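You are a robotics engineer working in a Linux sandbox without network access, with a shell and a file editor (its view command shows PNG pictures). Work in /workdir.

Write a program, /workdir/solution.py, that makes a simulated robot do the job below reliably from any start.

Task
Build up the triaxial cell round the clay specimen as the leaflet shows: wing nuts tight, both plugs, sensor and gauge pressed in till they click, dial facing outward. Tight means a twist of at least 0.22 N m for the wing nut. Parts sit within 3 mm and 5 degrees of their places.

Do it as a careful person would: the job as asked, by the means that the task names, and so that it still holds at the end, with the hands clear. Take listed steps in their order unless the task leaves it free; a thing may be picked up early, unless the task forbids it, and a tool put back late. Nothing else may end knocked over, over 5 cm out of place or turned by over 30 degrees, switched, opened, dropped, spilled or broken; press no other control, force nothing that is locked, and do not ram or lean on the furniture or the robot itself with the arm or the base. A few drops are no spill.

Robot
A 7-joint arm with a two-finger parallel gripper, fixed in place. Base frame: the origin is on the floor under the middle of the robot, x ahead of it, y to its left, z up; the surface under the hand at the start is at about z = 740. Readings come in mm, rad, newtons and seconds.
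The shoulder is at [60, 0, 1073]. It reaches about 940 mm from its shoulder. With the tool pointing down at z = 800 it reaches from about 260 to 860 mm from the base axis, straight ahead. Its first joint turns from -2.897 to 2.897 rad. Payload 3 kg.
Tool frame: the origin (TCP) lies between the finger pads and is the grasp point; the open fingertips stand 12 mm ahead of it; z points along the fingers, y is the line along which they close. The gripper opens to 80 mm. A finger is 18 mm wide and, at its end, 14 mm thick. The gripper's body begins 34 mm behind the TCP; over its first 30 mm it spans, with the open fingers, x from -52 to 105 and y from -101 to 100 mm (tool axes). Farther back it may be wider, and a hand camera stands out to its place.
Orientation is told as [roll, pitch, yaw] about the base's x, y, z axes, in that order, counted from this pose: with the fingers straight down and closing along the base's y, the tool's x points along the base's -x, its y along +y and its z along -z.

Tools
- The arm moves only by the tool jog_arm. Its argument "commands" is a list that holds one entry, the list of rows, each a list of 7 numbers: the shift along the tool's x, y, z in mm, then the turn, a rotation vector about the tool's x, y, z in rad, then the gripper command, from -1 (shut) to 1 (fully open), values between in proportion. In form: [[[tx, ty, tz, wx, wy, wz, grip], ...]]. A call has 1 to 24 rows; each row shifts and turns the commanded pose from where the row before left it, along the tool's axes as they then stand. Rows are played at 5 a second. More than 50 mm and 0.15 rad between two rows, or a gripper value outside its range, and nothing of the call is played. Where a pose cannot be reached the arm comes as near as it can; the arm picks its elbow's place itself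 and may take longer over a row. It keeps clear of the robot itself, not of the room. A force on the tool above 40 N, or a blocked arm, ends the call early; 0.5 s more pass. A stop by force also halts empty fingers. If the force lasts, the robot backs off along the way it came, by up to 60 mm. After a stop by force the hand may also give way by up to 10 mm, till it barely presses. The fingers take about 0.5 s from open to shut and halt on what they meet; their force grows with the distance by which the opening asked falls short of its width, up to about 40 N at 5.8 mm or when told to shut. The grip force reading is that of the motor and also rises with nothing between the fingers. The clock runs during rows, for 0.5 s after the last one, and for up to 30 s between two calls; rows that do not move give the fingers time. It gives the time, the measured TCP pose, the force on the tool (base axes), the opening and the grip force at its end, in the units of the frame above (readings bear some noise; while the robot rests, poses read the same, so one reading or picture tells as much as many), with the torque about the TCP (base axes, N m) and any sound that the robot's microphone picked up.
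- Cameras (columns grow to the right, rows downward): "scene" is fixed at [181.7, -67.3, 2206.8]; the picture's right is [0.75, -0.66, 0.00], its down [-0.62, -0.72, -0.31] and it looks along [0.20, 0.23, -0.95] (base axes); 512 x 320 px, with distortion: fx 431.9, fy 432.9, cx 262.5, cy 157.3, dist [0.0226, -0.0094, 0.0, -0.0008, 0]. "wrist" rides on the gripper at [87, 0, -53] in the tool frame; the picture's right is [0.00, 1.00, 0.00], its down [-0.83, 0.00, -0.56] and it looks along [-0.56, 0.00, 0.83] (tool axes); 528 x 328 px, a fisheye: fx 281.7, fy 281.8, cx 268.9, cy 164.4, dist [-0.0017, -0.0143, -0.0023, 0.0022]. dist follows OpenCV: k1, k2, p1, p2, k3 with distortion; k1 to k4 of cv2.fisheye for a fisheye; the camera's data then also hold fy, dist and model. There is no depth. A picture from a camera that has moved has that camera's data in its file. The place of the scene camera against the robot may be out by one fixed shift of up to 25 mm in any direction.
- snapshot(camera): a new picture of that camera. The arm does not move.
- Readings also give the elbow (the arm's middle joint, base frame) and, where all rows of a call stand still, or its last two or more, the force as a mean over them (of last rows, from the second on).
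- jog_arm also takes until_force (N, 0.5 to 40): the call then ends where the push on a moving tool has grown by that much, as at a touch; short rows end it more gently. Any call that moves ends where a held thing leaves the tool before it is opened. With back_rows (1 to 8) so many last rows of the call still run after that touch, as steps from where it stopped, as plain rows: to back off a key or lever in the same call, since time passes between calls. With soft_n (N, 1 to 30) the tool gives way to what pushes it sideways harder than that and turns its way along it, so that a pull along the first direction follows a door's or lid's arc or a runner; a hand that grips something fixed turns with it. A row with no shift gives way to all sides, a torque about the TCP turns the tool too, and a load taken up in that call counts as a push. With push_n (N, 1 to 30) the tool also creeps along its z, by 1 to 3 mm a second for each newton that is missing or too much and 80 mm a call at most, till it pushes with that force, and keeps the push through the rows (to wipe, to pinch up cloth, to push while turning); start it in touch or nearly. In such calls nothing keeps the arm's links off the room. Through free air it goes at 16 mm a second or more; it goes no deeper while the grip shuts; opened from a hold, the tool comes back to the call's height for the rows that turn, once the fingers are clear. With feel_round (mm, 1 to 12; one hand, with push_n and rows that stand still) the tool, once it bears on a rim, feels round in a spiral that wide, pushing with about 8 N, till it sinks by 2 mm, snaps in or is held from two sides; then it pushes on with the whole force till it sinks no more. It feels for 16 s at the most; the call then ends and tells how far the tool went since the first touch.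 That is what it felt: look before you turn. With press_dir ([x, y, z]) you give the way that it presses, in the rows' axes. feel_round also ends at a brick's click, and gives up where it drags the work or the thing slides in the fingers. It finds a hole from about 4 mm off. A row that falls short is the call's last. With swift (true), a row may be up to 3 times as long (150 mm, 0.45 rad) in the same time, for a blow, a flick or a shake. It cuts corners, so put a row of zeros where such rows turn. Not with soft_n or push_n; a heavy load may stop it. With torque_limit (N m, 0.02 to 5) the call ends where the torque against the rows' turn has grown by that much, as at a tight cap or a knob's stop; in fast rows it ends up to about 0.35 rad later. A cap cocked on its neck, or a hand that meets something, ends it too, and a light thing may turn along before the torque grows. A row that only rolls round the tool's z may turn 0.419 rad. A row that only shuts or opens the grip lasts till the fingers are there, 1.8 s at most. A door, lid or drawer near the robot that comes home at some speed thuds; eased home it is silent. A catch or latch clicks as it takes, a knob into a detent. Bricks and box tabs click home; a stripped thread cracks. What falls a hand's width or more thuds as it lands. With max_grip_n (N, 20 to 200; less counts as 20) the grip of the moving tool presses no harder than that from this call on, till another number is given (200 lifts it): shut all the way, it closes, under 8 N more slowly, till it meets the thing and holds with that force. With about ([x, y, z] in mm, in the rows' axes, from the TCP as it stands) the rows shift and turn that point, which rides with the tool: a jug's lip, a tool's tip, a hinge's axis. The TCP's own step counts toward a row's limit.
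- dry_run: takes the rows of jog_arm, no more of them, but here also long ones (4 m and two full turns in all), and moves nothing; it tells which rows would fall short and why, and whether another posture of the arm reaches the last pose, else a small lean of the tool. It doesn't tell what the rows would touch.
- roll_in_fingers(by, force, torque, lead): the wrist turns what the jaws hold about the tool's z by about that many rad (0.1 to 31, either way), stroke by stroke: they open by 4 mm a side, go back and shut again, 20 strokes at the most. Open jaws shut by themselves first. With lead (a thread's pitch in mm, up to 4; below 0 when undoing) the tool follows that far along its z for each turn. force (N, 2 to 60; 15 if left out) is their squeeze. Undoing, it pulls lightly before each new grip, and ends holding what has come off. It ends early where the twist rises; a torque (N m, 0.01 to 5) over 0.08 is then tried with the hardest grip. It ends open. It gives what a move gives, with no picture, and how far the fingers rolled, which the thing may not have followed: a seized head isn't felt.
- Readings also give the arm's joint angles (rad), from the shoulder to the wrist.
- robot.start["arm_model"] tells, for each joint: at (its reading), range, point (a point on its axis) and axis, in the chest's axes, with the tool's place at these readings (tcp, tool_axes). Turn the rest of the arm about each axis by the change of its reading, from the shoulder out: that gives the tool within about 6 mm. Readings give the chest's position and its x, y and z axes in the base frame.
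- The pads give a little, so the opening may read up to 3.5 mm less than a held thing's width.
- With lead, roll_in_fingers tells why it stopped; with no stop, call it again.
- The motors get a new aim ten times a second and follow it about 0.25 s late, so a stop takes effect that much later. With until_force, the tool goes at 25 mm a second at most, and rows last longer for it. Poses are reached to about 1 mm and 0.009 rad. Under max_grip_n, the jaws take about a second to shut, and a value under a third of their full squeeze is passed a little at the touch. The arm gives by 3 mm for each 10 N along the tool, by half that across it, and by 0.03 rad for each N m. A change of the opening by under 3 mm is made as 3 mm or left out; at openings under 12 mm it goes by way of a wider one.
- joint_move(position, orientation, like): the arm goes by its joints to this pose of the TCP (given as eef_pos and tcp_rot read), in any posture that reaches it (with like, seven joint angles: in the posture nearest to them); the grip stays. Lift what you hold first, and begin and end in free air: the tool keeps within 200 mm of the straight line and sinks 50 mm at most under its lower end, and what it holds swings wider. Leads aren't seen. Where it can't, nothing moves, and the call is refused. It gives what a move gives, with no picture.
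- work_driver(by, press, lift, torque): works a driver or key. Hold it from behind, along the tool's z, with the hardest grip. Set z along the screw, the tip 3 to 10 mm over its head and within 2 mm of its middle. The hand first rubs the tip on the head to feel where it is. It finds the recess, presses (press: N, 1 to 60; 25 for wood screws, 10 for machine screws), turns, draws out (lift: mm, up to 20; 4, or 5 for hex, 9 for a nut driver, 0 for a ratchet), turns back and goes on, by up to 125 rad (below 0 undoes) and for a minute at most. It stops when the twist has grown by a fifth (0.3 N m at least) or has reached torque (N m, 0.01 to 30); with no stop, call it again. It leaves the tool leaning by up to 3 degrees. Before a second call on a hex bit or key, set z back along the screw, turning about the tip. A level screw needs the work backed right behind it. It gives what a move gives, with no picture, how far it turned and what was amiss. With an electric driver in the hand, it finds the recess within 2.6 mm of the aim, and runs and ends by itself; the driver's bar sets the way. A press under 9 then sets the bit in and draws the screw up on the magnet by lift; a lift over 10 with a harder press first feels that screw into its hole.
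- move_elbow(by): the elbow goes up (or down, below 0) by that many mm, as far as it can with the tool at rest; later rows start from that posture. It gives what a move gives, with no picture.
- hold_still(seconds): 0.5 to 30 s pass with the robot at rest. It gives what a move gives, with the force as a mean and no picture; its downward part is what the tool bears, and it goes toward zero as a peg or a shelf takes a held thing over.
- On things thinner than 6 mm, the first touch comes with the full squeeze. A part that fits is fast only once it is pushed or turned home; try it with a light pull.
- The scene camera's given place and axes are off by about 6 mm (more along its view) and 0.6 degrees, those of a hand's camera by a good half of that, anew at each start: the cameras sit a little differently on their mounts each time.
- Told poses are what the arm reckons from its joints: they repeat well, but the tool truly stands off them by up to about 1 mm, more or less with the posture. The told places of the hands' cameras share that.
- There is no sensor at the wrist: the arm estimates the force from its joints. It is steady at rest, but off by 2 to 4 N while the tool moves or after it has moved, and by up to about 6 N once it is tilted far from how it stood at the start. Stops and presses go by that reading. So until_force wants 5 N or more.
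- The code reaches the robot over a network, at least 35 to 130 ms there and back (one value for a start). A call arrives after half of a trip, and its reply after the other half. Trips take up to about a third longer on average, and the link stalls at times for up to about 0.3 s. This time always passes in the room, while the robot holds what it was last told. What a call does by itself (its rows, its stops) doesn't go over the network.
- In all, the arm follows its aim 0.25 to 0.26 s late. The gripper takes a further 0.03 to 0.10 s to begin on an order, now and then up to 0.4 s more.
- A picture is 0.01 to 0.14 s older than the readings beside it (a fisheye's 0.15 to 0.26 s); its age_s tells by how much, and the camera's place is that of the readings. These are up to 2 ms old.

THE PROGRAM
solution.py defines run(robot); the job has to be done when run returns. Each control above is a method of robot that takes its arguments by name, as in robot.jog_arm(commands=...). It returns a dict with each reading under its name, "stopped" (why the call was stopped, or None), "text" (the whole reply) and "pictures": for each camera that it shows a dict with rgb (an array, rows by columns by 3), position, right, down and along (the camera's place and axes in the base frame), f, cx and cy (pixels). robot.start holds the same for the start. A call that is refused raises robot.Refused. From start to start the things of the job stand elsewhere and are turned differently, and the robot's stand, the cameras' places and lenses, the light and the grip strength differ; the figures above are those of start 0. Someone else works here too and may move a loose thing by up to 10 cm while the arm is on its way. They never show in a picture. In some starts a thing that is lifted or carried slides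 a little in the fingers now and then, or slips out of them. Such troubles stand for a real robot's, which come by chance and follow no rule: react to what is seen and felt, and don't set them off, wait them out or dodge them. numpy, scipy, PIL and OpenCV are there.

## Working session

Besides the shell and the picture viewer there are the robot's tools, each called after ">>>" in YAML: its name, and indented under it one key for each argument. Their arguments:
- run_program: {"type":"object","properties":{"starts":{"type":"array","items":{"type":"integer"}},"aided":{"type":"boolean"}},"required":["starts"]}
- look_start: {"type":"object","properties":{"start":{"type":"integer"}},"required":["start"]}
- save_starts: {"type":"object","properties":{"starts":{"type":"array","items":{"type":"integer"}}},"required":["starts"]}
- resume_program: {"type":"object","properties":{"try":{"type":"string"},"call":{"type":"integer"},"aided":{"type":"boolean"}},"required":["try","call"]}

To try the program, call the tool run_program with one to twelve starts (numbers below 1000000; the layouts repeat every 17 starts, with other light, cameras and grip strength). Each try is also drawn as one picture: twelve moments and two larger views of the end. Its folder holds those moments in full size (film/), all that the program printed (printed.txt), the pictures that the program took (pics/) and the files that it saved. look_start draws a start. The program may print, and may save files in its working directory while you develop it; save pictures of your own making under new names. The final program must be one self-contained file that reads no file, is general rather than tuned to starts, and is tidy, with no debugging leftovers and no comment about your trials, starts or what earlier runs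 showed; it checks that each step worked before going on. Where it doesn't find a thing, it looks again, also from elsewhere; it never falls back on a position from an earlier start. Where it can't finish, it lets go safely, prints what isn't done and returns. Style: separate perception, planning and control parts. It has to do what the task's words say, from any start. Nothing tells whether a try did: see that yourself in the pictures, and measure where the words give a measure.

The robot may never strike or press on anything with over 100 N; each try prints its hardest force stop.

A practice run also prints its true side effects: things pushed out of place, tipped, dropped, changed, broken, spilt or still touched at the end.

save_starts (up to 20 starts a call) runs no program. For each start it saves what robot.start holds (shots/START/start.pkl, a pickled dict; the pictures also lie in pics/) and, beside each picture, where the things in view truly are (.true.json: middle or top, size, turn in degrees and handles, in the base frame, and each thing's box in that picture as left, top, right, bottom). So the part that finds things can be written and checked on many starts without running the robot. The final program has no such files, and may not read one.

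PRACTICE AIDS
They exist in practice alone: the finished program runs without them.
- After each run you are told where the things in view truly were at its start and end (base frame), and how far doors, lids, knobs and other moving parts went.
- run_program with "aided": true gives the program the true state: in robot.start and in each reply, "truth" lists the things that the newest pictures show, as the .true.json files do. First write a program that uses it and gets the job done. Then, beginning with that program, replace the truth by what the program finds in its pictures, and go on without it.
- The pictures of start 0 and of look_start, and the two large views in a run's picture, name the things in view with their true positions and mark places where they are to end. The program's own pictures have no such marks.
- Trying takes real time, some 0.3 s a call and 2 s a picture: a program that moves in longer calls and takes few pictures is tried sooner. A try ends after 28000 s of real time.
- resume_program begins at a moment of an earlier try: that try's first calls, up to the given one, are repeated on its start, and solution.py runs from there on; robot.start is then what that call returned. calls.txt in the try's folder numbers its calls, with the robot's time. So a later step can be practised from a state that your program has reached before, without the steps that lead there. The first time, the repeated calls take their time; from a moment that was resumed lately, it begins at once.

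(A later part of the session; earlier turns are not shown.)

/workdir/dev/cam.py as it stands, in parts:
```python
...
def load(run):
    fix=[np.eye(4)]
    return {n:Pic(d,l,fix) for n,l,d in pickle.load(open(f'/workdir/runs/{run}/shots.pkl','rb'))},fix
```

```bash
cd /workdir; cat src/s64_fitter.py
```

```text
# ============================================================================
# Control, 3: taking a part and putting it somewhere
# ============================================================================

PITCH, PLAY, TORQUE = 1.25, 0.8, 0.45
ROUND_THE_HUB, OFF_THE_WINGS, PAST_THE_WINGS = 24.0, 34.0, 58.0
LASH, RUN_UP = 0.79, 0.2
PROBES = np.vstack([np.zeros(3), circle(6), 1.9 * circle(12)])


class Fitter(Scout):
    """Carries out transfers. Each end of one is looked at first, and each step is checked by feel."""

    def rise(self):
        """Goes straight up to the travelling height."""
        self.arm.follow([raised(self.arm.aim, self.space().cruise_lack([self.arm.aim], self.carried())[0])], pace=20)

    def lower(self, tool, beyond=0.0, force=5.0):
        """Goes straight down to the pose, or a little beyond it, till something is met. Gives the height that is left."""
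        left = self.arm.aim[2, 3] - tool[2, 3]
        if left < 25 or not self.arm.feel(raised(tool, 14), 8.0, 5.0):
            self.arm.feel(raised(tool, -beyond), force, 2.0)
        return self.arm.pose[2, 3] - tool[2, 3]

    def line_up(self, tool, height):
        """Stands the hand so high over the pose. It comes there from above, so that small corrections are not lost."""
        if self.arm.aim[2, 3] - tool[2, 3] < height + 4:
            self.arm.move(raised(self.arm.aim, tool[2, 3] + height + 4 - self.arm.aim[2, 3]))
        self.arm.move(raised(tool, self.arm.aim[2, 3] - tool[2, 3] - 2), raised(tool, height), pace=25)

    def clear_height(self, tool, least):
        """How high over the pose the hand and its load are clear of everything near them."""
        return max(least, self.space().lack([tool], np.vstack([HAND_POINTS, self.carried()]), 7)[0] + 8)

    def pat(self, tool, opening, force=5.0):
        """Touches down on the pose with empty fingers. Gives how much higher than thought the touch is."""
        self.hover(tool)
        self.arm.set_fingers(opening)
        self.line_up(tool, self.clear_height(tool, 18))
        height = self.lower(tool, 5 + force / 2.5, force)
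        self.rise()
        return height

    def feel_height(self, point, force=5.0):
        return self.pat(easiest(self.space(), touching(point), 0), 0, force)

    def sight(self, part, hold, expected):
        """Stands the hand over the part, if close looks show it where it is expected. Tells whether they do."""
        planned = expected @ hold.pose
        self.arm.set_fingers(80)
        self.hover(planned)
        for nearer in (0, 4):
            picture = self.look()
            if not nearer and Outline(picture, part).share < 0.3:
                picture = [picture, *self.look_at([part.middle])][-1]
                self.hover(planned)
            if not self.bench.watch(part, picture):
                raise Missing(f"the {part.kind} is not where it was")
            part.pose = respun(part, expected)
            tool = part.pose @ hold.pose
            distance, angle = gap(planned, tool)
            if distance > 4 or angle > 0.12:
                return False
            self.line_up(tool, self.clear_height(tool, 30) - nearer)
        part.views = []
        return True

    def reach_round(self, part, hold, opening):
        self.arm.set_fingers(opening)
        if self.lower(part.pose @ hold.pose) > 2.5:
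            raise Trouble(f"something is in the way of the fingers at the {part.kind}")
        if self.arm.reading["stopped"]:
            self.arm.follow([raised(self.arm.aim, 1.2)])

    def pick(self, part, transfer):
        """Takes the part and lifts it. Tells whether it was there to be taken."""
        arm, hold = self.arm, transfer.hold
        if not self.sight(part, hold, transfer.start):
            return False
        self.reach_round(part, hold, transfer.start_opening)
        if not hold.takes(arm.set_fingers(HELD_FROM_INSIDE.get(part.kind, 0.0), GENTLE.get(part.kind, 200.0))):
            arm.set_fingers(transfer.start_opening)
            raise Missing(f"the fingers did not get the {part.kind}")
        self.arm.load, self.grasp = part, centred(inverse(part.pose) @ arm.pose, hold.pose)
        self.rise()
        return True

    def look_at_load(self):
        """Takes a picture, and corrects the grasp where the part has moved between the pads."""
        picture = self.look()
        if not 4 < self.arm.width < 68:
            raise Slipped("the part slipped out of the fingers")
        self.grasp = inverse(fit_load(picture, self.arm.load.pose @ self.grasp).pose) @ picture.tool
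        return picture

    def place(self, stand, pose, opening):
        """Brings the held part to a stand, in this pose, and lets go of it there."""
        part, change, pictures = self.arm.load, LEVEL, []
        self.hover(pose @ self.grasp)
        hosts = self.bench.marks(stand.host) if stand.host else []
        for nearer, marks in ((0, hosts), (4, hosts[:1])):
            pictures.append(self.look_at_load())
            if mark := self.bench.best_shown(marks, pictures[-1]):
                before = stand.host.pose
                if not self.bench.confirm(mark, pictures):
                    raise Trouble(f"the {mark.kind} is not where it was")
                change = stand.host.pose @ inverse(before) @ change
            tool = change @ pose @ self.grasp
            self.line_up(tool, self.clear_height(tool, 20) - nearer)
        with contextlib.suppress(Slipped):
            getattr(self, "put_" + stand.way)(tool)
        part.pose = change @ (pose if stand.way == "screw" else respun(Thing(part.kind, stand.pose), pose))
        part.racked, part.shunned = stand.host is not None and stand.host.kind == "rack", []
        self.let_go(opening)

    def put_back(self, opening):
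        """Returns the held part to where it was taken from, or else lays it on a free place, where it may topple."""
        part = self.arm.load
        shunned, rack = part.shunned, self.bench.one("rack") if part.racked else None
        try:
            self.rise()
            self.place(Stand(part.pose, [LEVEL], "slide" if rack else "lay", rack), part.pose, opening)
        except Slipped:
            raise
        except Trouble:
            spots = Planner(self.space(), self.bench, part).free_spots(1)
            if not spots:
                raise
            pose = frame(spots[0][0] - np.r_[part.middle[:2], part.bottom]) @ part.pose
            self.rise()
            self.place(Stand(pose, [LEVEL], "lay"), pose, opening)
        part.shunned = shunned

    def let_go(self, opening):
        inside = self.arm.load.kind in HELD_FROM_INSIDE
        self.arm.load = None
        self.arm.set_fingers(opening if inside else max(opening, self.arm.width + 5))
        self.rise()

    def put_lay(self, tool):
        self.lower(tool, 5)

    def put_set(self, tool):
        if not -3.5 < self.lower(tool, 5) < 6:
            raise Trouble(f"the {self.arm.load.kind} does not come to rest at its height")
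        if self.arm.load.kind == "ring":
            self.arm.follow([raised(self.arm.aim, 1.2)])

    def put_drop(self, tool):
        if self.lower(tool) > 3:
            raise Trouble(f"something is in the way of the {self.arm.load.kind}")

    def probe(self, tool, rim, step, force):
        """Touches down on the pose, and then round it, till the part sinks under the rim, but no deeper than it may."""
        left = 0.0
        for offset in step * PROBES:
            trial = shift(*offset) @ tool
            if offset.any():
                self.line_up(trial, left + 1.5)
            left = self.lower(trial, 6, force)
            if left < -4.5:
                break
            if left < rim or self.arm.load.kind == "nut" and self.caught():
                return
        raise Trouble(f"the {self.arm.load.kind} does not go in")

    def caught(self):
        """Whether the held part resists a light pull."""
        return self.arm.feel(raised(self.arm.aim, 5), 7.0, 2.0)

    def put_slide(self, tool):
        """Lowers the part into or over its host."""
        kind = self.arm.load.kind
        self.probe(tool, 5.0 if kind in RACKED else 3.5, 1.3, 6.0 if kind in RACKED else 12.0)

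    def put_press(self, tool):
        """Finds the socket, and pushes harder and harder till the part is heard to go home."""
        self.arm.heard = ""
        self.probe(tool, 0.5 * RACKED[self.arm.load.kind][1] + 1, 1.0, 6.0)
        for force in (16.0, 26.0, 34.0):
            if not self.arm.clicked:
                met = self.arm.feel(raised(self.arm.aim, tool[2, 3] - self.arm.aim[2, 3] - 14), force, 1.5)
                if not (met or self.arm.clicked or self.arm.reading["force"][2] > 10):
                    raise Trouble(f"the {self.arm.load.kind} is not in its socket")

    def put_screw(self, tool):
        """Feels the height of the rod's end beside the nut's bore, and then finds where the thread takes the nut."""
        beside = tool @ shift(y=6)
        self.line_up(beside, 6)
        rim = self.lower(beside, 5)
        self.line_up(tool, rim + 1.5)
        self.probe(tool, rim - 1.0, 1.3, 5.0)

    def sight_nut(self, nut):
        """Stands the hand over a nut on its rod, square to its wings."""
        for _ in range(5):
            if self.sight(nut, *Planner(self.space(nut), self.bench, nut).upright_hold()):
                return
        raise Trouble("the fingers cannot get at a nut")

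    def at_level(self, height):
        """The tool's present pose, but with the fingertips at this height."""
        return raised(self.arm.aim, height + TIP_AHEAD - self.arm.aim[2, 3])

    @contextlib.contextmanager
    def round_the_hub(self, nut):
        """From over a nut, the fingers go down beside its hub and up to its wings. In the end they stand square again."""
        self.arm.set_fingers(ROUND_THE_HUB)
        if self.lower(self.at_level(self.bench.one("head").pose[2, 3] + HEAD_TOP + 4)) > 2.5:
            raise Trouble("the fingers do not get round a nut")
        self.arm.roll(LASH - RUN_UP, ROUND_THE_HUB, torque_limit=1.5 * TORQUE)
        yield
        self.arm.roll(-LASH, OFF_THE_WINGS)
        nut.pose = frame(nut.pose[:3, 3]) @ turn_z(heading(self.arm.pose[:3, 0]))

    def push_round(self, angle, pace, torque):
        """One stroke on a nut's wings, by this angle at most, or till it takes this torque. Gives how far it went."""
        end = self.kinematics.high[6] - 1.0
        if self.arm.joints[6] > end - min(angle, 1.0):
            self.arm.roll(-math.pi - RUN_UP, PAST_THE_WINGS)
        else:
            self.arm.roll(-RUN_UP, OFF_THE_WINGS)
        stroke = min(angle + RUN_UP, end - self.arm.joints[6])
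        return self.arm.roll(stroke, ROUND_THE_HUB, pace, torque_limit=torque) - RUN_UP

    def run_down(self, nut):
        """Runs a nut down till it is nearly home, which the fingers feel on its hub. Tells whether it is."""
        self.sight_nut(nut)
        for _ in range(5):
            self.arm.set_fingers(12)
            nut.pose = raised(nut.pose, self.lower(self.at_level(nut.pose[2, 3] + HUB_TOP), 10))
            self.arm.follow([raised(self.arm.aim, 2.0)])
            play = nut.pose[2, 3] - self.bench.one("head").pose[2, 3] - HEAD_TOP
            if play < -1.5:
                raise Missing("the fingers feel no nut on the rod")
            if not PLAY + 0.5 < play < 10.5:
                break
            with self.round_the_hub(nut):
                left = 2 * math.pi * (play - PLAY) / PITCH
                while left > 0.01:
                    left -= self.push_round(left, 0.41, 1.5 * TORQUE)
                    if self.arm.reading["stopped"]:
                        break
            self.arm.move(self.at_level(nut.pose[2, 3] + HUB_TOP + 3))
        self.rise()
        return play <= PLAY + 0.5

    def tighten_nut(self, nut):
        """Turns a nut on slowly, till it has twice withstood the torque at the same place. Tells whether it has."""
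        self.sight_nut(nut)
        stands = 0
        with self.round_the_hub(nut):
            for _ in range(24):
                turned = self.push_round(0.6, 0.035, TORQUE)
                stands = (stands + 1 if turned < 0.12 else 1) if self.arm.reading["stopped"] else 0
                if stands > 1:
                    break
        self.rise()
        return stands > 1


def centred(measured, meant):
    """The grasp as measured, but for what the closing fingers set right: they draw the part to their middle."""
    error = inverse(meant) @ measured
    return meant @ frame(error[:3, 3] * (1, 0, 1)) @ turn(turn_vector(error) * (0, 1, 0))
```

```bash
cd /workdir; cat src/s66_job.py; sed -n 1,90p runs/040_start80/log.txt | cut -c1-220
```

```text
# ============================================================================
# Control, 4: the job
# ============================================================================

TRIES, AWKWARD = 16, 11.0


class Job(Fitter):
    """Works through the leaflet's steps, checks each of them, and sets right what went amiss."""

    def __init__(self, robot):
        super().__init__(robot)
        self.seats, self.tight = leaflet_seats(), False

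    def carry(self, part, transfer):
        """Tries one transfer. Tells whether it was made; if not, the hand is empty and clear again."""
        try:
            try:
                if not self.pick(part, transfer):
                    return False
                self.place(transfer.stand, transfer.end, transfer.end_opening)
                return True
            except (Missing, Slipped):
                raise
            except Trouble:
                part.shunned.append(transfer.start @ transfer.hold.pose)
                place = (transfer.end if self.arm.load else part.pose)[:3, 3]
                if self.arm.load:
                    self.put_back(transfer.start_opening)
                    self.bench.traces += [(None, place)] * (transfer.stand.host is None)
                self.rise()
                self.look_round(place)
            return False
        except Missing:
            self.bench.lose(part)
        except Slipped:
            self.arm.load = None
            self.bench.lose(part, self.arm.pose[:3, 3])
        self.rise()
        self.seek_lost(self.bench.traces[-1])
        return False

    def plan(self, part, goal=None):
        return Planner(self.space(part), self.bench, part).first_transfer(goal)

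    def set_aside(self, part):
        """Moves a part to an open place on the bench. Tells whether there is a way to do that."""
        for _ in range(4):
            transfer = self.plan(part)
            if transfer is None:
                return False
            if self.carry(part, transfer) or part not in self.bench.things:
                break
        return True

    def clear_the_way(self):
        """Moves aside, while it is easier, the parts that the growing cell would crowd."""
        for part in [thing for thing in self.bench.things if thing.kind in (*RACKED, "nut")]:
            later = Planner(Space(self.kinematics, foreseen(self.bench, self.seats, part)), self.bench, part).access()
            if later > AWKWARD and Planner(self.space(part), self.bench, part).access() < later - 3:
                self.set_aside(part)

    def find(self, kind):
        """A loose part of this kind. One that shows nowhere may lie under a part that is propped up."""
        if not self.bench.loose(kind):
            for part in [thing for thing in self.bench.things if thing.leaning]:
                self.bench.traces.append((kind, np.r_[part.middle[:2], TABLE_Z]))
                self.set_aside(part)
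        return self.bench.loose(kind) or self.seek(kind)

    def fit(self, seat):
        misfits = 0
        for _ in range(TRIES):
            part, goal = self.find(seat.kind), goal_of(seat, self.bench)
            transfer = self.plan(part, goal)
            if transfer is None:
                if not any(map(self.set_aside, blockers(self.kinematics, self.bench, part))):
                    self.look_round(part.middle)
            elif self.carry(part, transfer):
                part.merit += 1
                if transfer.stand is goal:
                    if self.sits(seat, part, 1.6 + 0.4 * misfits):
                        part.fitted, seat.part = True, part
                        return
                    misfits += 1
        raise Trouble(f"the {seat.name} could not be fitted")

    def sits(self, seat, part, slack):
        """Checks a part that has just been let go on its seat, and finishes what is left to do on it."""
        bench = self.bench
        if part.kind in ("ring", "ball"):
            part.pose = seat.pose(bench)
        if part.kind == "ring":
            self.press_ring_down()
        if part.kind == "ball":
            return self.feel_height(apply(part.pose, 7 * UP)) > -5 or bench.lose(part)
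        if part.kind == "head":
            height = self.feel_height(apply(part.pose, BUSH_TOP * UP))
            part.pose = raised(part.pose, height)
            return abs(height) < 3 or bench.lose(part)
        if part.kind == "nut":
            with contextlib.suppress(Missing):
                return self.run_down(part)
            self.rise()
            return bench.lose(part)
        if part.kind in RACKED:
            return self.pressed_home(seat, part)
        if part.kind == "wall":
            bench.confirm(bench.one("base"), [self.look()])
            part.pose = seat.pose(bench)
            rim = apply(part.pose, 49.5 * circle(4) + WALL_HEIGHT * UP)
            return abs(self.feel_height(min(rim, key=self.kinematics.radius))) < 3 or bench.lose(part)
        pictures = [self.look()]
        if not bench.confirm(bench.one("base"), pictures) or not bench.confirm(part, pictures):
            return bench.lose(part)
        return gap(part.pose, seat.pose(bench))[0] < slack + 1.5 * (part.kind == "ring")

    def press_ring_down(self):
        """The ring may hang on the boss. Open fingers that come down to the boss's top, both ways across, free it."""
        over = self.bench.one("base").pose @ shift(z=BOSS_TOP + TIP_AHEAD)
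        tools = [[over @ turn_z(angle) @ spin @ FINGERS_DOWN for spin in HALF_TURNS] for angle in (0, math.pi / 2)]
        if max(self.pat(easiest(self.space(), pair, 80), 80, 12.0) for pair in tools) > 2.5:
            raise Trouble("the ring does not go down round the boss")

    def pressed_home(self, seat, part):
        """Feels whether the ram stands at its height. A push fit that has not clicked yet is pressed on its top."""
        top = apply(part.pose, (0, 0, part.shape.skin[:, 2].max()))
        if seat.way == "slide":
            return abs(self.feel_height(top)) < 2.5 or self.bench.lose(part)
        if not self.arm.clicked and self.feel_height(top, 36.0) < -5:
            return self.bench.lose(part)
        return self.arm.clicked

    def tighten(self):
        """Tightens the nuts crosswise."""
        nuts = [seat.part for seat in self.seats if seat.kind == "nut"]
        for _ in range(10):
            try:
                if self.tighten_nut(nuts[0]):
                    nuts.pop(0)
            except Trouble:
                self.rise()
                self.look_round(nuts[0].middle)
            if not nuts:
                self.tight = True
                return
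        raise Trouble("the nuts do not get tight")

    def build(self):
        self.survey()
        for seat in self.seats:
            if seat.kind in ("wall", "head"):
                self.clear_the_way()
            if seat.kind == "vent plug":
                self.tighten()
            self.fit(seat)

    def withdraw(self):
        """Sets down whatever the hand still holds, and takes the hand up and away."""
        with contextlib.suppress(Trouble):
            if self.arm.load:
                self.put_back(self.arm.width - 10)
        with contextlib.suppress(Trouble):
            if self.arm.load:
                self.lower(raised(self.arm.aim, TABLE_Z - self.arm.aim[2, 3]))
                self.let_go(self.arm.width - 10)
        with contextlib.suppress(Trouble):
            self.rise()
            self.arm.follow([raised(self.arm.aim, 60)])

    def undone(self):
        return [seat.name for seat in self.seats if not seat.part] + ["tightening the nuts"] * (not self.tight)


def run(robot):
    job = Job(robot)
    try:
        job.build()
    except (Trouble, robot.Refused) as trouble:
        print(f"Stopped: {trouble}. Not done: {', '.join(job.undone())}.")
    job.withdraw()
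[1008] confirm nut 0.27 moved [ 0.2 -1.5 -0. ] 0.044 TB [ 0.3  1.  -1. ] t0 y-98
[1012] confirm nut 0.4 moved [ 0.   0.3 -0. ] 0.02 TB [ 0.3  0.8 -1. ] t0 y-98
[1013] BEFORE TB [ 0.3  0.8 -1. ] t0 y-98
[1016] L -0.1 [ 0.1 -0.2]
[1017]    jog_ torque_limit=0.675 [596.8 -73.2 940.2] F [-1.1, -0.6, 1.2] M -0.02 yaw 0.847 w 24.4 []
[1019]    jog_ torque_limit=0.15 [596.5 -72.8 940.2] F [-1.2, -0.6, -0.5] M 0.43 yaw 0.644 w 24.9 ['stopped in row 15: the torque grew by the amount asked']
[1019] turn 0.15 0.215
[1021]    jog_ torque_limit=0.15 [596.7 -72.4 940.1] F [-1.0, 0.4, -0.4] M 0.63 yaw 0.681 w 23.2 ['stopped in row 8: the torque grew by the amount asked']
[1021] turn 0.15 -0.048
[1023]    jog_ torque_limit=0.25 [596.7 -72.1 940.1] F [-0.7, -1.9, -0.4] M 0.9 yaw 0.663 w 24.0 ['stopped in row 9: the torque grew by the amount asked']
[1023] turn 0.25 -0.005
[1025]    jog_ torque_limit=0.25 [596.8 -72.1 940.2] F [-0.9, -0.3, -0.3] M 0.83 yaw 0.675 w 23.4 ['stopped in row 8: the torque grew by the amount asked']
[1025] turn 0.25 -0.021
[1027]    jog_ torque_limit=0.35 [596.9 -71.6 940.3] F [-0.6, -1.8, 0.8] M 0.33 yaw 0.637 w 24.8 ['stopped in row 10: the torque grew by the amount asked']
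[1027] turn 0.35 0.022
[1029]    jog_ torque_limit=0.35 [596.6 -71.  940.3] F [-1.2, -1.7, 0.5] M 0.96 yaw 0.646 w 24.3 ['stopped in row 9: the torque grew by the amount asked']
[1029] turn 0.35 -0.022
[1036] confirm nut 0.27 moved [-0.3  0.4 -0. ] 0.01 TB [ 0.6  0.4 -1. ] t0 y-99
[1040] confirm nut 0.41 moved [ 0.1 -0.1 -0. ] 0.027 TB [ 0.5  0.5 -1. ] t0 y-99
[1041] AFTER TB [ 0.5  0.5 -1. ] t0 y-99
[1047] confirm nut 0.35 moved [-0.9  0.1  0. ] 2.943 TB [ 0.8 -0.3 -0.5] t0 y164
[1052] confirm nut 0.55 moved [0.1 0.2 0. ] 0.009 TB [ 0.7 -0.5 -0.5] t0 y164
[1055] confirm nut 0.56 moved [-0.1  0.   0. ] 0.002 TB [ 0.7 -0.5 -0.5] t0 y164
[1057] BEFORE TB [ 0.7 -0.5 -0.5] t0 y164
[1060] L -0.1 [0.2 0.1]
[1061]    jog_ torque_limit=0.675 [ 493.6 -180.4  939.8] F [-0.9, -0.6, 2.5] M -0.05 yaw -0.857 w 24.1 []
[1063]    jog_ torque_limit=0.15 [ 493.6 -180.4  939.8] F [-1.4, -1.2, 0.8] M 0.06 yaw -0.751 w 24.1 ['stopped in row 5: the torque grew by the amount asked']
[1063] turn 0.15 -0.096
[1065]    jog_ torque_limit=0.15 [ 493.8 -180.4  939.9] F [-1.2, 0.2, 0.2] M 0.14 yaw -0.878 w 24.1 ['stopped in row 12: the torque grew by the amount asked']
[1065] turn 0.15 0.13
[1067]    jog_ torque_limit=0.25 [ 493.8 -180.6  939.8] F [-0.6, -1.4, 0.6] M 0.01 yaw 1.665 w 24.4 []
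[1067] turn 0.25 0.6
[1069]    jog_ torque_limit=0.25 [ 493.8 -180.5  939.8] F [-2.0, -1.0, 0.2] M 0.46 yaw 1.611 w 24.4 ['stopped in row 11: the torque grew by the amount asked']
[1069] turn 0.25 0.055
[1071]    jog_ torque_limit=0.35 [ 493.7 -180.4  940. ] F [-1.8, -1.6, 0.7] M 0.97 yaw 1.627 w 23.6 ['stopped in row 9: the torque grew by the amount asked']
[1071] turn 0.35 -0.028
[1073]    jog_ torque_limit=0.35 [ 493.7 -180.5  940.1] F [-1.8, -1.1, 0.2] M 0.81 yaw 1.618 w 24.0 ['stopped in row 9: the torque grew by the amount asked']
[1073] turn 0.35 -0.015
[1081] confirm nut 0.35 moved [ 0.4  0.  -0. ] 0.006 TB [ 0.4 -0.5 -0.5] t0 y137
[1084] confirm nut 0.53 moved [ 0.  0. -0.] 0.002 TB [ 0.4 -0.6 -0.5] t0 y137
[1085] AFTER TB [ 0.4 -0.6 -0.5] t0 y137
[1091] confirm nut 0.35 moved [-0.1  0.9 -0. ] 0.019 TB [ 0.1 -1.3 -0.7] t0 y92
[1095] confirm nut 0.51 moved [-0.1 -0.2 -0. ] 0.006 TB [ 0.3 -1.1 -0.7] t0 y92
[1097] BEFORE TB [ 0.3 -1.1 -0.7] t0 y92
[1100] L -0.5 [0.4 0.1]
[1101]    jog_ torque_limit=0.675 [491.3 -73.8 939.7] F [-1.1, -1.8, 0.8] M 0.08 yaw -2.1 w 23.8 []
[1103]    jog_ torque_limit=0.15 [490.7 -73.4 939.8] F [-1.0, -1.1, 0.8] M 0.91 yaw 0.848 w 23.8 ['stopped in row 15: the torque grew by the amount asked']
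[1103] turn 0.15 0.198
[1105]    jog_ torque_limit=0.15 [490.7 -73.5 939.9] F [-0.1, -1.4, 0.3] M 0.18 yaw 0.89 w 24.0 ['stopped in row 7: the torque grew by the amount asked']
[1105] turn 0.15 -0.057
[1107]    jog_ torque_limit=0.25 [490.7 -73.3 940. ] F [-1.5, -1.5, 0.6] M 0.69 yaw 0.853 w 23.1 ['stopped in row 10: the torque grew by the amount asked']
[1107] turn 0.25 0.038
[1109]    jog_ torque_limit=0.25 [490.7 -73.3 940. ] F [-0.4, -1.3, -0.4] M 0.47 yaw 0.824 w 24.3 ['stopped in row 9: the torque grew by the amount asked']
[1109] turn 0.25 0.011
[1111]    jog_ torque_limit=0.35 [490.7 -73.2 940.1] F [0.6, -1.0, -0.6] M 0.45 yaw 0.81 w 24.4 ['stopped in row 9: the torque grew by the amount asked']
[1111] turn 0.35 0.001
[1113]    jog_ torque_limit=0.35 [490.7 -73.2 940.2] F [-1.6, -0.6, -0.4] M 0.46 yaw 0.808 w 24.4 ['stopped in row 9: the torque grew by the amount asked']
[1113] turn 0.35 -0.01
[1121] confirm nut 0.29 moved [-0.2 -0.1 -0. ] 0.024 TB [ 0.4 -1.  -0.7] t0 y91
[1125] confirm nut 0.47 moved [ 0.  0. -0.] 0.001 TB [ 0.4 -1.  -0.7] t0 y91
[1126] AFTER TB [ 0.4 -1.  -0.7] t0 y91
[1133] confirm nut 0.37 moved [ 0.1 -0.5 -0. ] 0.052 TB [ 0.  -0.1 -0.7] t0 y-51
[1137] confirm nut 0.59 moved [-0.2  0.  -0. ] 0.001 TB [ 0.2 -0.1 -0.7] t0 y-51
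[1138] BEFORE TB [ 0.2 -0.1 -0.7] t0 y-51
[1141] L -0.4 [ 0.1 -0.3]
[1142]    jog_ torque_limit=0.675 [ 599.9 -178.8  940.1] F [-1.1, -0.8, -0.6] M 0.01 yaw 1.667 w 24.1 []
[1144]    jog_ torque_limit=0.15 [ 600.4 -177.6  939.8] F [-0.5, -0.9, 0.1] M 0.31 yaw 1.756 w 24.1 ['stopped in row 6: the torque grew by the amount asked']
[1144] turn 0.15 -0.078
[1146]    jog_ torque_limit=0.15 [ 599.9 -177.6  939.9] F [-0.8, -1.1, 0.8] M 0.02 yaw 1.476 w 32.9 ['stopped in row 16: the torque grew by the amount asked']
[1146] turn 0.15 0.282
[1148]    jog_ torque_limit=0.25 [ 599.9 -178.1  940.4] F [-1.9, -1.6, 0.3] M 0.39 yaw 1.334 w 20.7 ['stopped in row 13: the torque grew by the amount asked']
[1148] turn 0.25 0.138
[1150]    jog_ torque_limit=0.25 [ 600.  -178.3  940.6] F [-0.8, -1.0, -0.1] M 0.63 yaw 1.234 w 22.1 ['stopped in row 11: the torque grew by the amount asked']
[1150] turn 0.25 0.088
[1152]    jog_ torque_limit=0.35 [ 599.8 -177.8  940.7] F [-1.1, -1.8, -0.2] M 0.52 yaw 1.142 w 24.8 ['stopped in row 11: the torque grew by the amount asked']
[1152] turn 0.35 0.081
[1154]    jog_ torque_limit=0.35 [ 599.8 -177.7  940.9] F [-1.8, -1.7, 0.5] M 0.82 yaw 1.152 w 23.8 ['stopped in row 9: the torque grew by the amount asked']
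[1154] turn 0.35 -0.024
[1161] confirm nut 0.28 moved [ 0.1 -0.4 -0. ] 0.008 TB [ 0.   0.3 -0.7] t0 y-70
[1165] confirm nut 0.48 moved [-0.1  0.1 -0. ] 0.001 TB [ 0.1  0.2 -0.7] t0 y-70
[1167] AFTER TB [ 0.1  0.2 -0.7] t0 y-70
[1168] PICK vent plug [ 401.1 -353.8  748. ] cost 27 tilt 40 50 -> press head w 16.0 True 27.0
[1173] confirm vent plug 0.46 moved [ 0.2  0.3 -0. ] 0.022 TB [ 0.   0.6 -0. ] t90 y-76
[1176] confirm vent plug 0.71 moved [ 0.2 -0.2  0. ] 0.002 TB [-0.2  0.8 -0. ] t90 y-76
[1181] L 0.5 [-0.1 -0. ]
[1183] picked True 14.7
[1188] in hand vent plug TB [-0.3 -1.   0.7] t2 y-102
[1188] confirm head 0.35 moved [0.8 0.9 0. ] 0.0 TB [-0.2 -1.6  0.1] t0 y1
[1191] in hand vent plug TB [-0.2 -1.1  0.5] t1 y-102
[1191] confirm head 0.64 moved [-0.1  0.   0. ] 0.001 TB [-0.1 -1.6  0.1] t0 y1
```

```bash
cd /workdir; python3 - <<'E'
import pickle,numpy as np
for k in('ven','red'):
    d=pickle.load(open(f'runs/040_start80/scan_{k}.pkl','rb'))
    for f,R in d.items():
        R=np.array(R); print(k,f)
        print(np.round(R[:,2].reshape(7,7),1))
E
sed -n 90,140p runs/040_start80/log.txt | cut -c1-200
```

```text
ven 6
[[8.5 8.4 8.3 8.5 8.2 8.6 8.4]
 [7.7 7.3 7.8 3.6 8.7 8.6 8.6]
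 [3.8 3.7 3.7 3.7 7.6 8.  8.8]
 [8.5 7.6 3.8 3.4 3.4 8.2 7.8]
 [8.6 8.5 8.1 7.4 3.6 8.4 8. ]
 [8.6 8.1 8.5 8.4 8.3 8.6 7.9]
 [8.6 8.5 8.1 8.6 8.2 8.6 8.6]]
ven 12
[[8.5 8.4 8.6 8.7 8.7 8.4 4. ]
 [8.6 8.5 8.6 8.4 3.9 3.8 4.6]
 [8.9 8.5 8.7 8.5 3.9 4.  3.8]
 [8.7 8.5 8.5 3.9 3.9 3.9 4. ]
 [8.6 8.5 8.6 3.9 3.7 3.8 7.9]
 [8.5 8.5 8.5 8.7 7.8 8.1 8.1]
 [8.8 8.7 8.6 8.4 8.4 8.8 8.8]]
ven 20
[[8.6 8.7 8.5 8.7 8.4 8.6 8.6]
 [8.6 8.5 8.4 3.4 4.  4.6 4.8]
 [8.5 8.5 8.5 8.4 3.9 4.5 3.9]
 [8.5 8.4 8.4 8.5 8.4 4.1 4.1]
 [8.5 8.4 8.4 8.3 8.4 4.1 4.6]
 [8.7 8.3 8.2 8.4 8.3 8.  8.2]
 [8.8 8.6 8.5 8.2 8.4 8.4 7.8]]
red 6
[[11.   9.9  4.8 10.1 10.5 11.5 11.1]
 [11.2 10.6 10.3  9.9 10.6  7.5  8.8]
 [11.1 10.3 10.   3.7  9.9 10.2  9.7]
 [ 9.8 10.2 10.  10.1  3.3 10.2 10.2]
 [11.2 10.8 10.9 10.2  9.8 10.2 10.5]
 [11.5 11.6 11.6 10.6 11.3 10.5 11. ]
 [11.9 12.  11.8 11.5 11.6 10.9 10.9]]
red 12
[[ 4.1  4.2  4.   9.5  4.2  4.7  4.3]
 [11.9 11.6 10.2  9.9  3.6  9.8  9.7]
 [11.8 11.6 11.3 10.3 10.8  9.8 10.1]
 [12.  11.7 11.5 11.3 11.3 10.6 10. ]
 [12.  11.9 12.1 11.7 11.9 10.6 10.8]
 [12.1 11.8 11.8 11.8 11.8 11.6 12. ]
 [11.9 12.  11.9 12.  12.  12.  11.9]]
red 20
[[11.5 11.9  3.4  4.   3.8  4.2  4.4]
 [11.9 11.6 11.5 11.  11.   3.1  3.5]
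 [11.8 11.3 11.5 10.7 11.2  3.3  9.8]
 [12.  10.6 10.6 11.  10.4  3.6 10. ]
 [12.  10.2 10.9 10.2 11.1  9.9 10.1]
 [11.  10.2 10.4 10.4 10.4  9.9 10.4]
 [10.8 11.8 11.2 10.5 10.6 10.6 10.3]]
[1191] confirm head 0.64 moved [-0.1  0.   0. ] 0.001 TB [-0.1 -1.6  0.1] t0 y1
[1635] L 8.4 [ 0.2 -0.1]
[1638] L 8.2 [ 0.1 -0.4]
[1641] L 2.6 [-0.1 -1.1]
[1642]    jog_ until_force=16.0 [ 544.2 -169.9  942.4] F [-2.7, -2.9, 2.2] w 14.5 ['stopped in row 6: touch']
[1643]    jog_ until_force=26.0 [ 543.9 -170.3  938.5] F [-1.7, -2.3, 1.4] w 14.5 ['heard: snap', 'stopped in row 11: touch']
[1645] SITS True [-0.  0.  0.]
[1645] CHECKPOINT vent plug t 2563.6 cpu 13
[1645] PICK red plug [ 578.4 -567.6  749.5] cost 52 tilt 0 0 -> set None w 35 False 46.0
[1650] confirm red plug 0.46 moved [ 0.4 -0.7 -0. ] 0.014 
[1653] confirm red plug 0.73 moved [0.2 0.  0. ] 0.005 
[1658] L 0.1 [ 0.3 -0.1]
[1660] picked True 37.4
[1666] in hand red plug 
[1669] in hand red plug 
[1671] L -1.0 [ 0.4 -0.2]
[1673] PICK red plug [585. 120. 750.] cost 36 tilt 50 40 -> slide rack w 20.0 True 31.0
[1678] confirm red plug 0.38 moved [-2.3  2.6 -0. ] 0.03 
[1678] picked False 80.0
[1678] PICK red plug [582.4 123.1 750. ] cost 36 tilt 50 40 -> slide rack w 20.0 True 31.0
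[1683] confirm red plug 0.66 moved [ 0.  -0.1 -0. ] 0.005 
[1686] confirm red plug 0.7 moved [ 0.  -0.1 -0. ] 0.001 
[1690] L -0.4 [-0.8 -0.3]
[1692] picked True 19.1
[1698] in hand red plug 
[1698] confirm rack 0.25 moved [ 0.4  0.6 -0. ] 0.003 
[1701] in hand red plug 
[1701] confirm rack 0.2 moved [ 0.7 -0.2 -0. ] 0.005 
[1703] L 0.8 [-0.1 -0.2]
[1705] PICK red plug [ 491.5 -589.4  769.5] cost 18 tilt 16 16 -> press base w 20.0 True 31.0
[1710] confirm red plug 0.51 moved [ 0.3  0.1 -0. ] 0.008 
[1713] confirm red plug 0.8 moved [-0.4 -0.3 -0. ] 0.011 
[1717] L -0.1 [-0.5  0.4]
[1719] picked True 19.1
[1724] in hand red plug 
[1724] confirm base 0.36 moved [-0.5 -1.3  0. ] 0.002 TB [ 0.6 -1.3  0.7] t0 y2
[1727] in hand red plug 
[1727] confirm base 0.69 moved [-0. -0.  0.] 0.0 TB [ 0.7 -1.3  0.7] t0 y2
[1731] CLICK
[2172] L 10.1 [ 0.1 -0.2]
[2175] L 9.8 [-0.7 -0.6]
[2178] L 10.2 [ 0.4 -0.4]
[2181] L 5.8 [ 0.7 -0.1]
[2182]    jog_ until_force=16.0 [ 602.9 -240.3  796.9] F [-1.0, -1.7, 3.3] w 19.1 ['stopped in row 10: touch']
[2183]    jog_ until_force=26.0 [ 603.6 -240.7  795.5] F [0.1, -3.1, 1.9] w 19.1 ['heard: snap', 'stopped in row 10: touch']
[2185] SITS True [-0.  0. -0.]
[2185] CHECKPOINT red plug t 3289.2 cpu 27
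```

```bash
cd /workdir; cat dev/hook.py; cat dev/lg.sh; grep -n "CHECKPOINT" runs/039_start80/log.txt; awk '/CHECKPOINT nut/{n++} n>=4' runs/039_start80/log.txt | head -70 | cut -c1-200
```

```text
# ---- development only: logging and checkpoints
import pickle,json,os,time,traceback
np.set_printoptions(precision=1,suppress=True,linewidth=200)
CFG={"save":True,"cap":3800,"chance":0.6,"most":{"nut":3}}
NAMES={'cell base':'base','red sealing ring':'ring','porous disc':'disc','clay specimen':'specimen','brass loading cap':'cap','steel ball':'ball','clear cell wall':'wall','blue cell head':'head','loading ram':'ram','wing nut':'nut','yellow vent plug':'vent plug','blue pressure sensor':'sensor','pressure gauge':'gauge','red blanking plug':'red plug','ball holder':'holder','ribbed parts board':'tray'}
LOG=open('log.txt','w'); STATE=dict(calls=0,truth=[],pics=0,job=None)
def log(*a): print(f"[{STATE['calls']}]",*a,file=LOG,flush=True)
class Spy:
    def __init__(s,r): s.r=r; s.start=r.start; s.Refused=r.Refused
    def __getattr__(s,n):
        def f(**k):
            STATE['calls']+=1; r=getattr(s.r,n)(**k)
            if n=='snapshot': STATE['truth']=r.get('truth',[]); STATE['pics']+=1
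            elif n!='dry_run' and not STATE.get('quiet'):
                if r['time_s']>CFG.get('cap',4200) and not STATE.get('capped'): STATE['capped']=1; raise KeyError('time cap')
                extra=[l for l in r['text'].split('\n') if l and not l.startswith(('time_s','eef','tcp_','force','moment','width','gripper_f','joint','elbow','chest','mean f','mean m')) and 'stops so far' not in l]
                extra=[e.split('; the commanded pose')[0].replace('the force on the tool changed by as much as was asked','touch')[:200].replace('stopped: the twist at the wrist rose to the torque asked for','TORQUE').replace('fingers rolled: ','') for e in extra]
                if extra and not (len(extra)==1 and extra[0].endswith('touch') and k.get('until_force',0)<9) or len(k)>1 and 'max_grip_n' not in k and 'until_force' not in k and ('torque_limit' not in k or CFG.get('strokes')): log('  ',n[:4],*[f'{a}={b}' for a,b in k.items() if a not in('lead','force','commands','press_dir','position','orientation','like')],np.array(r['eef_pos']),'F',r['force'],*(('M',r['moment'][2],'yaw',r['tcp_rot'][2]) if n[:4]=='roll' or 'torque_limit' in k else ()),'w',r['width'],extra)
            return r
        return f
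def err(t):
    c=[x for x in STATE['truth'] if NAMES.get(x['name'])==t.kind]
    if not c: return ''
    x=min(c,key=lambda x:np.linalg.norm(x['centre']-t.middle)); return f"TB {x['centre']-t.middle} t{x['tilt']} y{x['yaw']:.0f}"
def wrap_method(cls,name,before=None,after=None):
    old=getattr(cls,name)
    def new(s,*a,**k):
        if before: before(s,*a,**k)
        try: r=old(s,*a,**k)
        except Trouble as e:
            if not hasattr(e,'said'): e.said=1; log('TROUBLE',name,e); str(e)!='forced' and print(STATE['calls'],str(e)[-24:],end='; ')
            raise
        if after: after(s,r,*a,**k)
        return r
    setattr(cls,name,new)
tl=lambda T:round(math.degrees(math.acos(max(-1,min(1,-T[2,2])))))
def _c0(s,t,p,*a): STATE['was']=t.pose
wrap_method(Bench,'confirm',_c0,lambda s,r,t,p,*a:log('confirm',t.kind,round(r,2),'moved',t.pose[:3,3]-STATE['was'][:3,3],round(gap(t.pose,STATE['was'])[1],3),err(t)))
wrap_method(Fitter,'pick',lambda s,p,t:log('PICK',p.kind,p.middle,'cost',round(t.cost),'tilt',tl(t.start@t.hold.pose),tl(t.end@t.hold.pose),'->',t.stand.way,t.stand.host and t.stand.host.kind,'w',t.hold.width,t.hold.exact,t.start_opening),lambda s,r,p,t:log('picked',r,s.arm.width))
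wrap_method(Fitter,'place'); wrap_method(Fitter,'put_back',lambda s,*a:log('PUT BACK')); wrap_method(Job,'set_aside',lambda s,p:log('ASIDE',p.kind),lambda s,r,p:log('aside',r)); wrap_method(Scout,'look_round',lambda s,p:log('LOOK ROUND',p))
wrap_method(Fitter,'lower',None,lambda s,r,*a,**k:log('L',round(r,1),(s.arm.pose-a[0])[:2,3]))
wrap_method(Scout,'seek_lost',lambda s,t:log('SEEK LOST',t[0],t[1]),lambda s,r,t:log('found',*((r.middle,round(r.merit,2),err(r)) if r else ('NOTHING',))))
wrap_method(Bench,'lose',lambda s,t,*a:log('LOSE',t.kind,t.middle))
wrap_method(Scout,'seek',lambda s,k:log('SEEK',k),lambda s,r,k:log('found',r.middle,r.merit,err(r)))
def _look(s,p):
    if CFG.get('save'): pickle.dump(dict(rgb=p.rgb,tool=p.tool,opening=p.opening,load=p.load and (p.load.kind,p.load.pose),things=[(t.kind,t.pose,t.fitted) for t in s.bench.things if t is not s.arm.load],truth=STATE['truth'],mount=s.bench.camera.mount,grey=s.bench.camera.grey),open(f"look{STATE['calls']:04d}.pkl",'wb'))
wrap_method(Scout,'look',None,_look)
_fit_load=fit_load
def fit_load(p,tk):
    n=p.load; f=_fit_load(p,tk); d=inverse(p.tool)@f.pose@inverse(n.pose)@p.tool
    log('in hand',f.kind,*(() if f is n else ('SLID',d[:3,3],round(math.degrees(turn_vector(d)[1]),1),'nominal',err(n),'fit')),err(f)); return f
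def checkpoint(s,name):
    b=s.bench; idx=lambda t:None if t is None else b.things.index(t)
    d=dict(things=[{k:v for k,v in vars(t).items() if k not in('shape','views')} for t in b.things],foot=[(t.kind,t.pose) for t in b.footprint],cam=vars(b.camera),seats=[idx(x.part) for x in s.seats],aim=s.arm.aim,opening=s.arm.opening,kin=vars(s.kinematics),last=b.traces,tight=s.tight)
    pickle.dump(d,open(f"cp{STATE['calls']}.pkl",'wb')); log('CHECKPOINT',name,'t',s.arm.reading['time_s'],'cpu',round(time.process_time()))
wrap_method(Scout,'survey',None,lambda s,r:(log('survey missing',s.bench.missing(),' '.join(f'{t.kind[:4]}{t.merit:.2f}' for t in s.bench.things)),checkpoint(s,'survey')))
wrap_method(Job,'fit',None,lambda s,r,seat:checkpoint(s,seat.name))
wrap_method(Fitter,'tighten_nut',None,lambda s,r,n:log('TIGHT',r))
wrap_method(Fitter,'run_down',None,lambda s,r,n:log('RUN DOWN',r,round(n.pose[2,3]-s.bench.one('head').pose[2,3]-HEAD_TOP,2)))
wrap_method(Fitter,'caught',None,lambda s,r:log('caught',r))
wrap_method(Job,'sits',None,lambda s,r,seat,p,sl:log('SITS',r,(p.pose-seat.pose(s.bench))[:3,3]))
wrap_method(Job,'tighten',None,lambda s,r:checkpoint(s,'tight'))
NUM=int(os.getcwd().split('start')[-1]) if 'start' in os.getcwd().split('/')[-1] else 0
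DROPS=1000<=NUM<2000; RNG=np.random.default_rng(NUM); DROPPED={}
def _arm_drop(s,p,t):
    STATE['drop']=None
    if DROPS and DROPPED.get(p.kind,0)<CFG.get('most',{}).get(p.kind,1) and RNG.random()<CFG.get('chance',0.6):
        way=np.linalg.norm((t.end-t.start)[:2,3])+100+max(0,t.end[2,3]-800); STATE['drop']=RNG.uniform(30,way)
wrap_method(Fitter,'pick',_arm_drop)
_jog=Arm.jog
def jog(s,steps,**k):
    if s.load and STATE.get('drop') is not None and not k:
        d=np.cumsum([np.linalg.norm(x[:3,3]) for x in steps])
        if d[-1]>STATE['drop']:
            i=int(np.searchsorted(d,STATE['drop'])); STATE['drop']=None; kind=s.load.kind; DROPPED[kind]=DROPPED.get(kind,0)+1
            rows=s.rows(steps[:i+1]); s.opening=float(np.clip(s.width+(-14 if kind in HELD_FROM_INSIDE else 12),0,80)); rows+=s.rows(steps[i+1:i+3]+[LEVEL]*3)
            if len(rows)>24: s.call('jog_arm',commands=[rows[:-24][:24]])
            s.call('jog_arm',commands=[rows[-24:]]); s.aim=s.pose; log('FORCED DROP',kind,s.pose[:3,3]); print('D',kind,end=' ')
            raise Slipped('forced')
        STATE['drop']-=d[-1]
    return _jog(s,steps,**k)
Arm.jog=jog
def drop_job(job):
    if not job.bench.things: job.survey()
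    job.run_down=lambda nut:job.sight_nut(nut) or job.rise() or True
    skip=()
    for seat in job.seats:
        if seat.part or seat.kind in skip: continue
        if seat.kind in('wall','head'): job.clear_the_way()
        try: job.fit(seat)
        except Trouble as e:
            print('FAILED',seat.name,end='; '); log('FAILED',seat.name,e); job.withdraw()
            skip+=('disc','specimen','cap','ball','ram') if seat.kind in('disc','specimen','cap','ball') else ('head','nut','vent plug','ram') if seat.kind in('wall','head') else ()
wrap_method(Bench,'adopt',None,lambda s,r,k,p,c:log('adopt',k,c,r and (r.middle,round(r.merit,2),r.pose[2,:3].round(2).tolist(),err(r)),err(Thing(k,frame(c)@frame(-SHAPES[k].middle))) if not r else ''))
def restore(robot,path):
    d=pickle.load(open(path,'rb')); st=pickle.load(open('/workdir/shots/0/start.pkl','rb'))
    real=robot.start; robot.start=st; job=Job(robot); robot.start=real
    job.arm.reading=robot.hold_still(seconds=0.5); job.arm.aim,job.arm.opening=d['aim'],d['opening']
    b=job.bench; vars(b.camera).update(d['cam']); vars(job.kinematics).update(d['kin']); b.traces=d['last']; job.tight=d['tight']
    for x in d['things']: t=Thing(x['kind'],x['pose']); vars(t).update(x); b.things.append(t)
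    b.footprint=[Thing(*x) for x in d['foot']]
    for seat,k in zip(job.seats,d['seats']): seat.part=None if k is None else b.things[k]
    STATE['calls']=int(os.path.basename(path)[2:-4])+1
    return job
def run(robot):
    robot=Spy(robot)
    job=restore(robot,'/workdir/runs/'+CFG['resume']) if CFG.get('resume') else Job(robot)
    if CFG.get('resume'):
        job.survey=lambda:None; _fit=job.fit; job.fit=lambda seat:seat.part or _fit(seat); _t=job.tighten; job.tighten=lambda:job.tight or _t()
    try: experiment(job) if 'experiment' in globals() else drop_job(job) if DROPS else job.build()
    except Exception as e: print(repr(e) if isinstance(e,Trouble) or STATE.get('capped') else traceback.format_exc()[-500:])
    job.withdraw(); print('undone',job.undone()[:1],end=' ')
    print('calls',STATE['calls'],'pics',STATE['pics'],'cpu',round(time.process_time()),'mb',__import__('resource').getrusage(0).ru_maxrss//1024,'t',job.arm.reading['time_s'])
# lg.sh run [from] [to] [start]: compact log (V=regex of lines to leave out)
f=$(ls -d /workdir/runs/$(printf %03d $1)_*${4:-}| head -1)/log.txt
awk -v a=${2:-0} -v b=${3:-99999} '{ if (match($0,/^\[[0-9]+\]/)) {n=substr($0,2,RLENGTH-2)+0} if (n>=a && n<=b) print }' $f | sed "s/  */ /g; s/\[ /[/g; s/'//g" | grep -v "${V:-zzzz}" | cut -c1-${W:-190} | awk '{ if ($2=="L") printf " | L%s %s%s", $3,$4,$5; else printf "\n%s", $0 } END {print ""}' | head -${N:-70}
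2:[123] CHECKPOINT survey t 142.2 cpu 125
28:[195] CHECKPOINT sealing ring t 294.4 cpu 129
42:[225] CHECKPOINT lower disc t 335.7 cpu 130
56:[255] CHECKPOINT specimen t 377.5 cpu 132
70:[283] CHECKPOINT upper disc t 417.1 cpu 134
84:[314] CHECKPOINT loading cap t 462.1 cpu 135
97:[350] CHECKPOINT ball t 520.0 cpu 137
112:[386] CHECKPOINT cell wall t 581.8 cpu 146
124:[421] CHECKPOINT cell head t 639.7 cpu 153
154:[528] CHECKPOINT wing nut 1 t 821.5 cpu 168
181:[635] CHECKPOINT wing nut 2 t 1006.2 cpu 182
208:[739] CHECKPOINT wing nut 3 t 1185.7 cpu 197
236:[847] CHECKPOINT wing nut 4 t 1372.1 cpu 212
269:[1002] CHECKPOINT tight t 1747.6 cpu 216
325:[1165] CHECKPOINT vent plug t 1969.7 cpu 225
338:[1201] CHECKPOINT loading ram t 2022.8 cpu 226
374:[1303] CHECKPOINT red plug t 2178.3 cpu 235
413:[1408] CHECKPOINT gauge t 2321.3 cpu 244
425:[1437] CHECKPOINT sensor t 2364.2 cpu 246
```

```bash
cd /workdir; cat src/s60_control.py
```

```text
# ============================================================================
# Control, 1: moving the hand and working the fingers
# ============================================================================

CARRYING_PACE = 15.0


class Trouble(Exception):
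    """A step did not go as meant."""


class Unreachable(Trouble):
    """The arm cannot get to a pose."""


class Missing(Trouble):
    """A thing is not where it was thought to be."""


class Slipped(Trouble):
    """What the fingers held has left them."""


class Arm:
    """Turns wishes about the tool's pose into calls on the robot, and keeps the last reading."""

    def __init__(self, robot):
        self.robot, self.reading = robot, robot.start
        self.aim, self.opening, self.heard, self.load = self.pose, 80.0, "", None

    @property
    def pose(self):
        return pose_of(self.reading)

    @property
    def joints(self):
        return np.array(self.reading["joint angles"])

    @property
    def width(self):
        return self.reading["width"]

    @property
    def clicked(self):
        """Whether a push fit has been heard to go home, and not to come out again."""
        return max(self.heard.rfind("snap"), self.heard.rfind("click")) > self.heard.rfind("pop")

    def call(self, name, **arguments):
        self.reading = getattr(self.robot, name)(**arguments)
        self.heard += self.reading["text"]
        return self.reading

    def rows(self, steps):
        return [[*map(float, step[:3, 3]), *map(float, turn_vector(step)), self.opening / 40 - 1] for step in steps]

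    def can_follow(self, poses):
        """Asks the robot whether it would reach all these poses, one after the other."""
        poses = [self.aim, poses[0], *poses[1:-2:1 + len(poses) // 20], *poses[-2:]]
        try:
            reply = self.robot.dry_run(commands=[self.rows(inverse(a) @ b for a, b in zip(poses, poses[1:]))])
        except self.robot.Refused:
            return False
        return "would fall short" not in reply

    def take_posture(self, pose, joints):
        try:
            self.call("joint_move", position=pose[:3, 3].tolist(), orientation=orientation_of(pose).tolist(),
                      like=joints.tolist())
        except self.robot.Refused as refusal:
            raise Unreachable("the arm has no posture for that pose") from refusal
        self.aim = self.pose

    def jog(self, steps, **options):
        """Plays relative steps, each a frame in the tool's axes. Tells whether something stopped them."""
        rows, stopped = self.rows(steps), False
        for first in range(0, len(rows), 24):
            reading = self.call("jog_arm", commands=[rows[first:first + 24]], **options)
            stopped = bool(reading["stopped"]) or "out of reach" in reading["text"]
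            if stopped:
                break
        self._track(functools.reduce(np.matmul, steps, self.aim), stopped)
        if self.load and "left the tool" in self.reading["text"]:
            raise Slipped("the part slipped out of the fingers")
        return stopped

    def _track(self, end, stopped):
        """Reckons where the commanded pose lies now. The readings scatter about it, so they only draw it along."""
        measured = self.pose
        if stopped:
            way = unit(end[:3, 3] - self.aim[:3, 3])
            end = frame(self.aim[:3, 3] + way * (way @ (measured[:3, 3] - self.aim[:3, 3])), end[:3, :3])
        distance, angle = gap(end, measured)
        self.aim = frame(between(end, measured, 1.0 if distance > 1.5 else 0.2)[:3, 3],
                         between(end, measured, 1.0 if angle > 0.012 else 0.1)[:3, :3])

    def follow(self, goals, pace=45.0, **options):
        """Goes through the poses in straight lines, gently at both ends. Tells whether something stopped it."""
        corners = [self.aim] + list(goals)
        care = max(1.0, pace / CARRYING_PACE) if self.load else 1.0
        lengths = [max(care * distance, 330 * angle, 1e-3) for distance, angle in map(gap, corners, corners[1:])]
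        marks = np.cumsum([0] + lengths)
        done, stride, poses = 0.0, min(pace, 8.0), corners[:1]
        while done < marks[-1] - 1e-6:
            left = marks[-1] - done
            stride = min(pace, 1.6 * stride, max(6.0, 0.6 * left))
            done = min(marks[-1], done + stride)
            k = min(len(lengths), int(np.searchsorted(marks, done - 1e-9))) - 1
            poses.append(between(corners[k], corners[k + 1], (done - marks[k]) / lengths[k]))
        return self.jog([inverse(a) @ b for a, b in zip(poses, poses[1:])], **options)

    def move(self, *goals, pace=45.0):
        """A move through free air, which must arrive. From a place where the joints give out, it goes back."""
        way = [self.aim, *goals]
        stopped = self.follow(goals, pace)
        if "out of reach" in self.reading["text"]:
            passed = np.argmin([distance + 330 * angle for distance, angle in (gap(pose, self.pose) for pose in way)])
            self.follow(way[max(passed - 1, 0)::-1], pace)
            raise Unreachable("the arm cannot go that way")
        distance, angle = gap(self.pose, goals[-1])
        if stopped or distance > 8 or angle > 0.05:
            raise Trouble("the arm did not arrive")

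    def feel(self, goal, force=5.0, pace=3.0):
        """Goes toward the goal till the tool meets something. Tells whether it did."""
        return self.follow([goal], pace, until_force=force)

    def roll(self, angle, opening, pace=0.41, **options):
        """Sets the fingers and then rolls the tool about its z. Gives how far it got."""
        count, start, self.opening = math.ceil(abs(angle) / pace), self.pose, opening
        if not self.jog([LEVEL] + [turn_z(angle / count)] * count, **options):
            return angle
        return angle / 2 + wrap(heading((inverse(start) @ self.pose)[:3, 0]) - angle / 2)

    def rest(self, seconds=0.5):
        return self.call("hold_still", seconds=seconds)

    def set_fingers(self, opening, force=200.0):
        self.opening = float(np.clip(opening, 0, 80))
        self.jog([np.eye(4)] * 3, max_grip_n=force)
        return self.width
```

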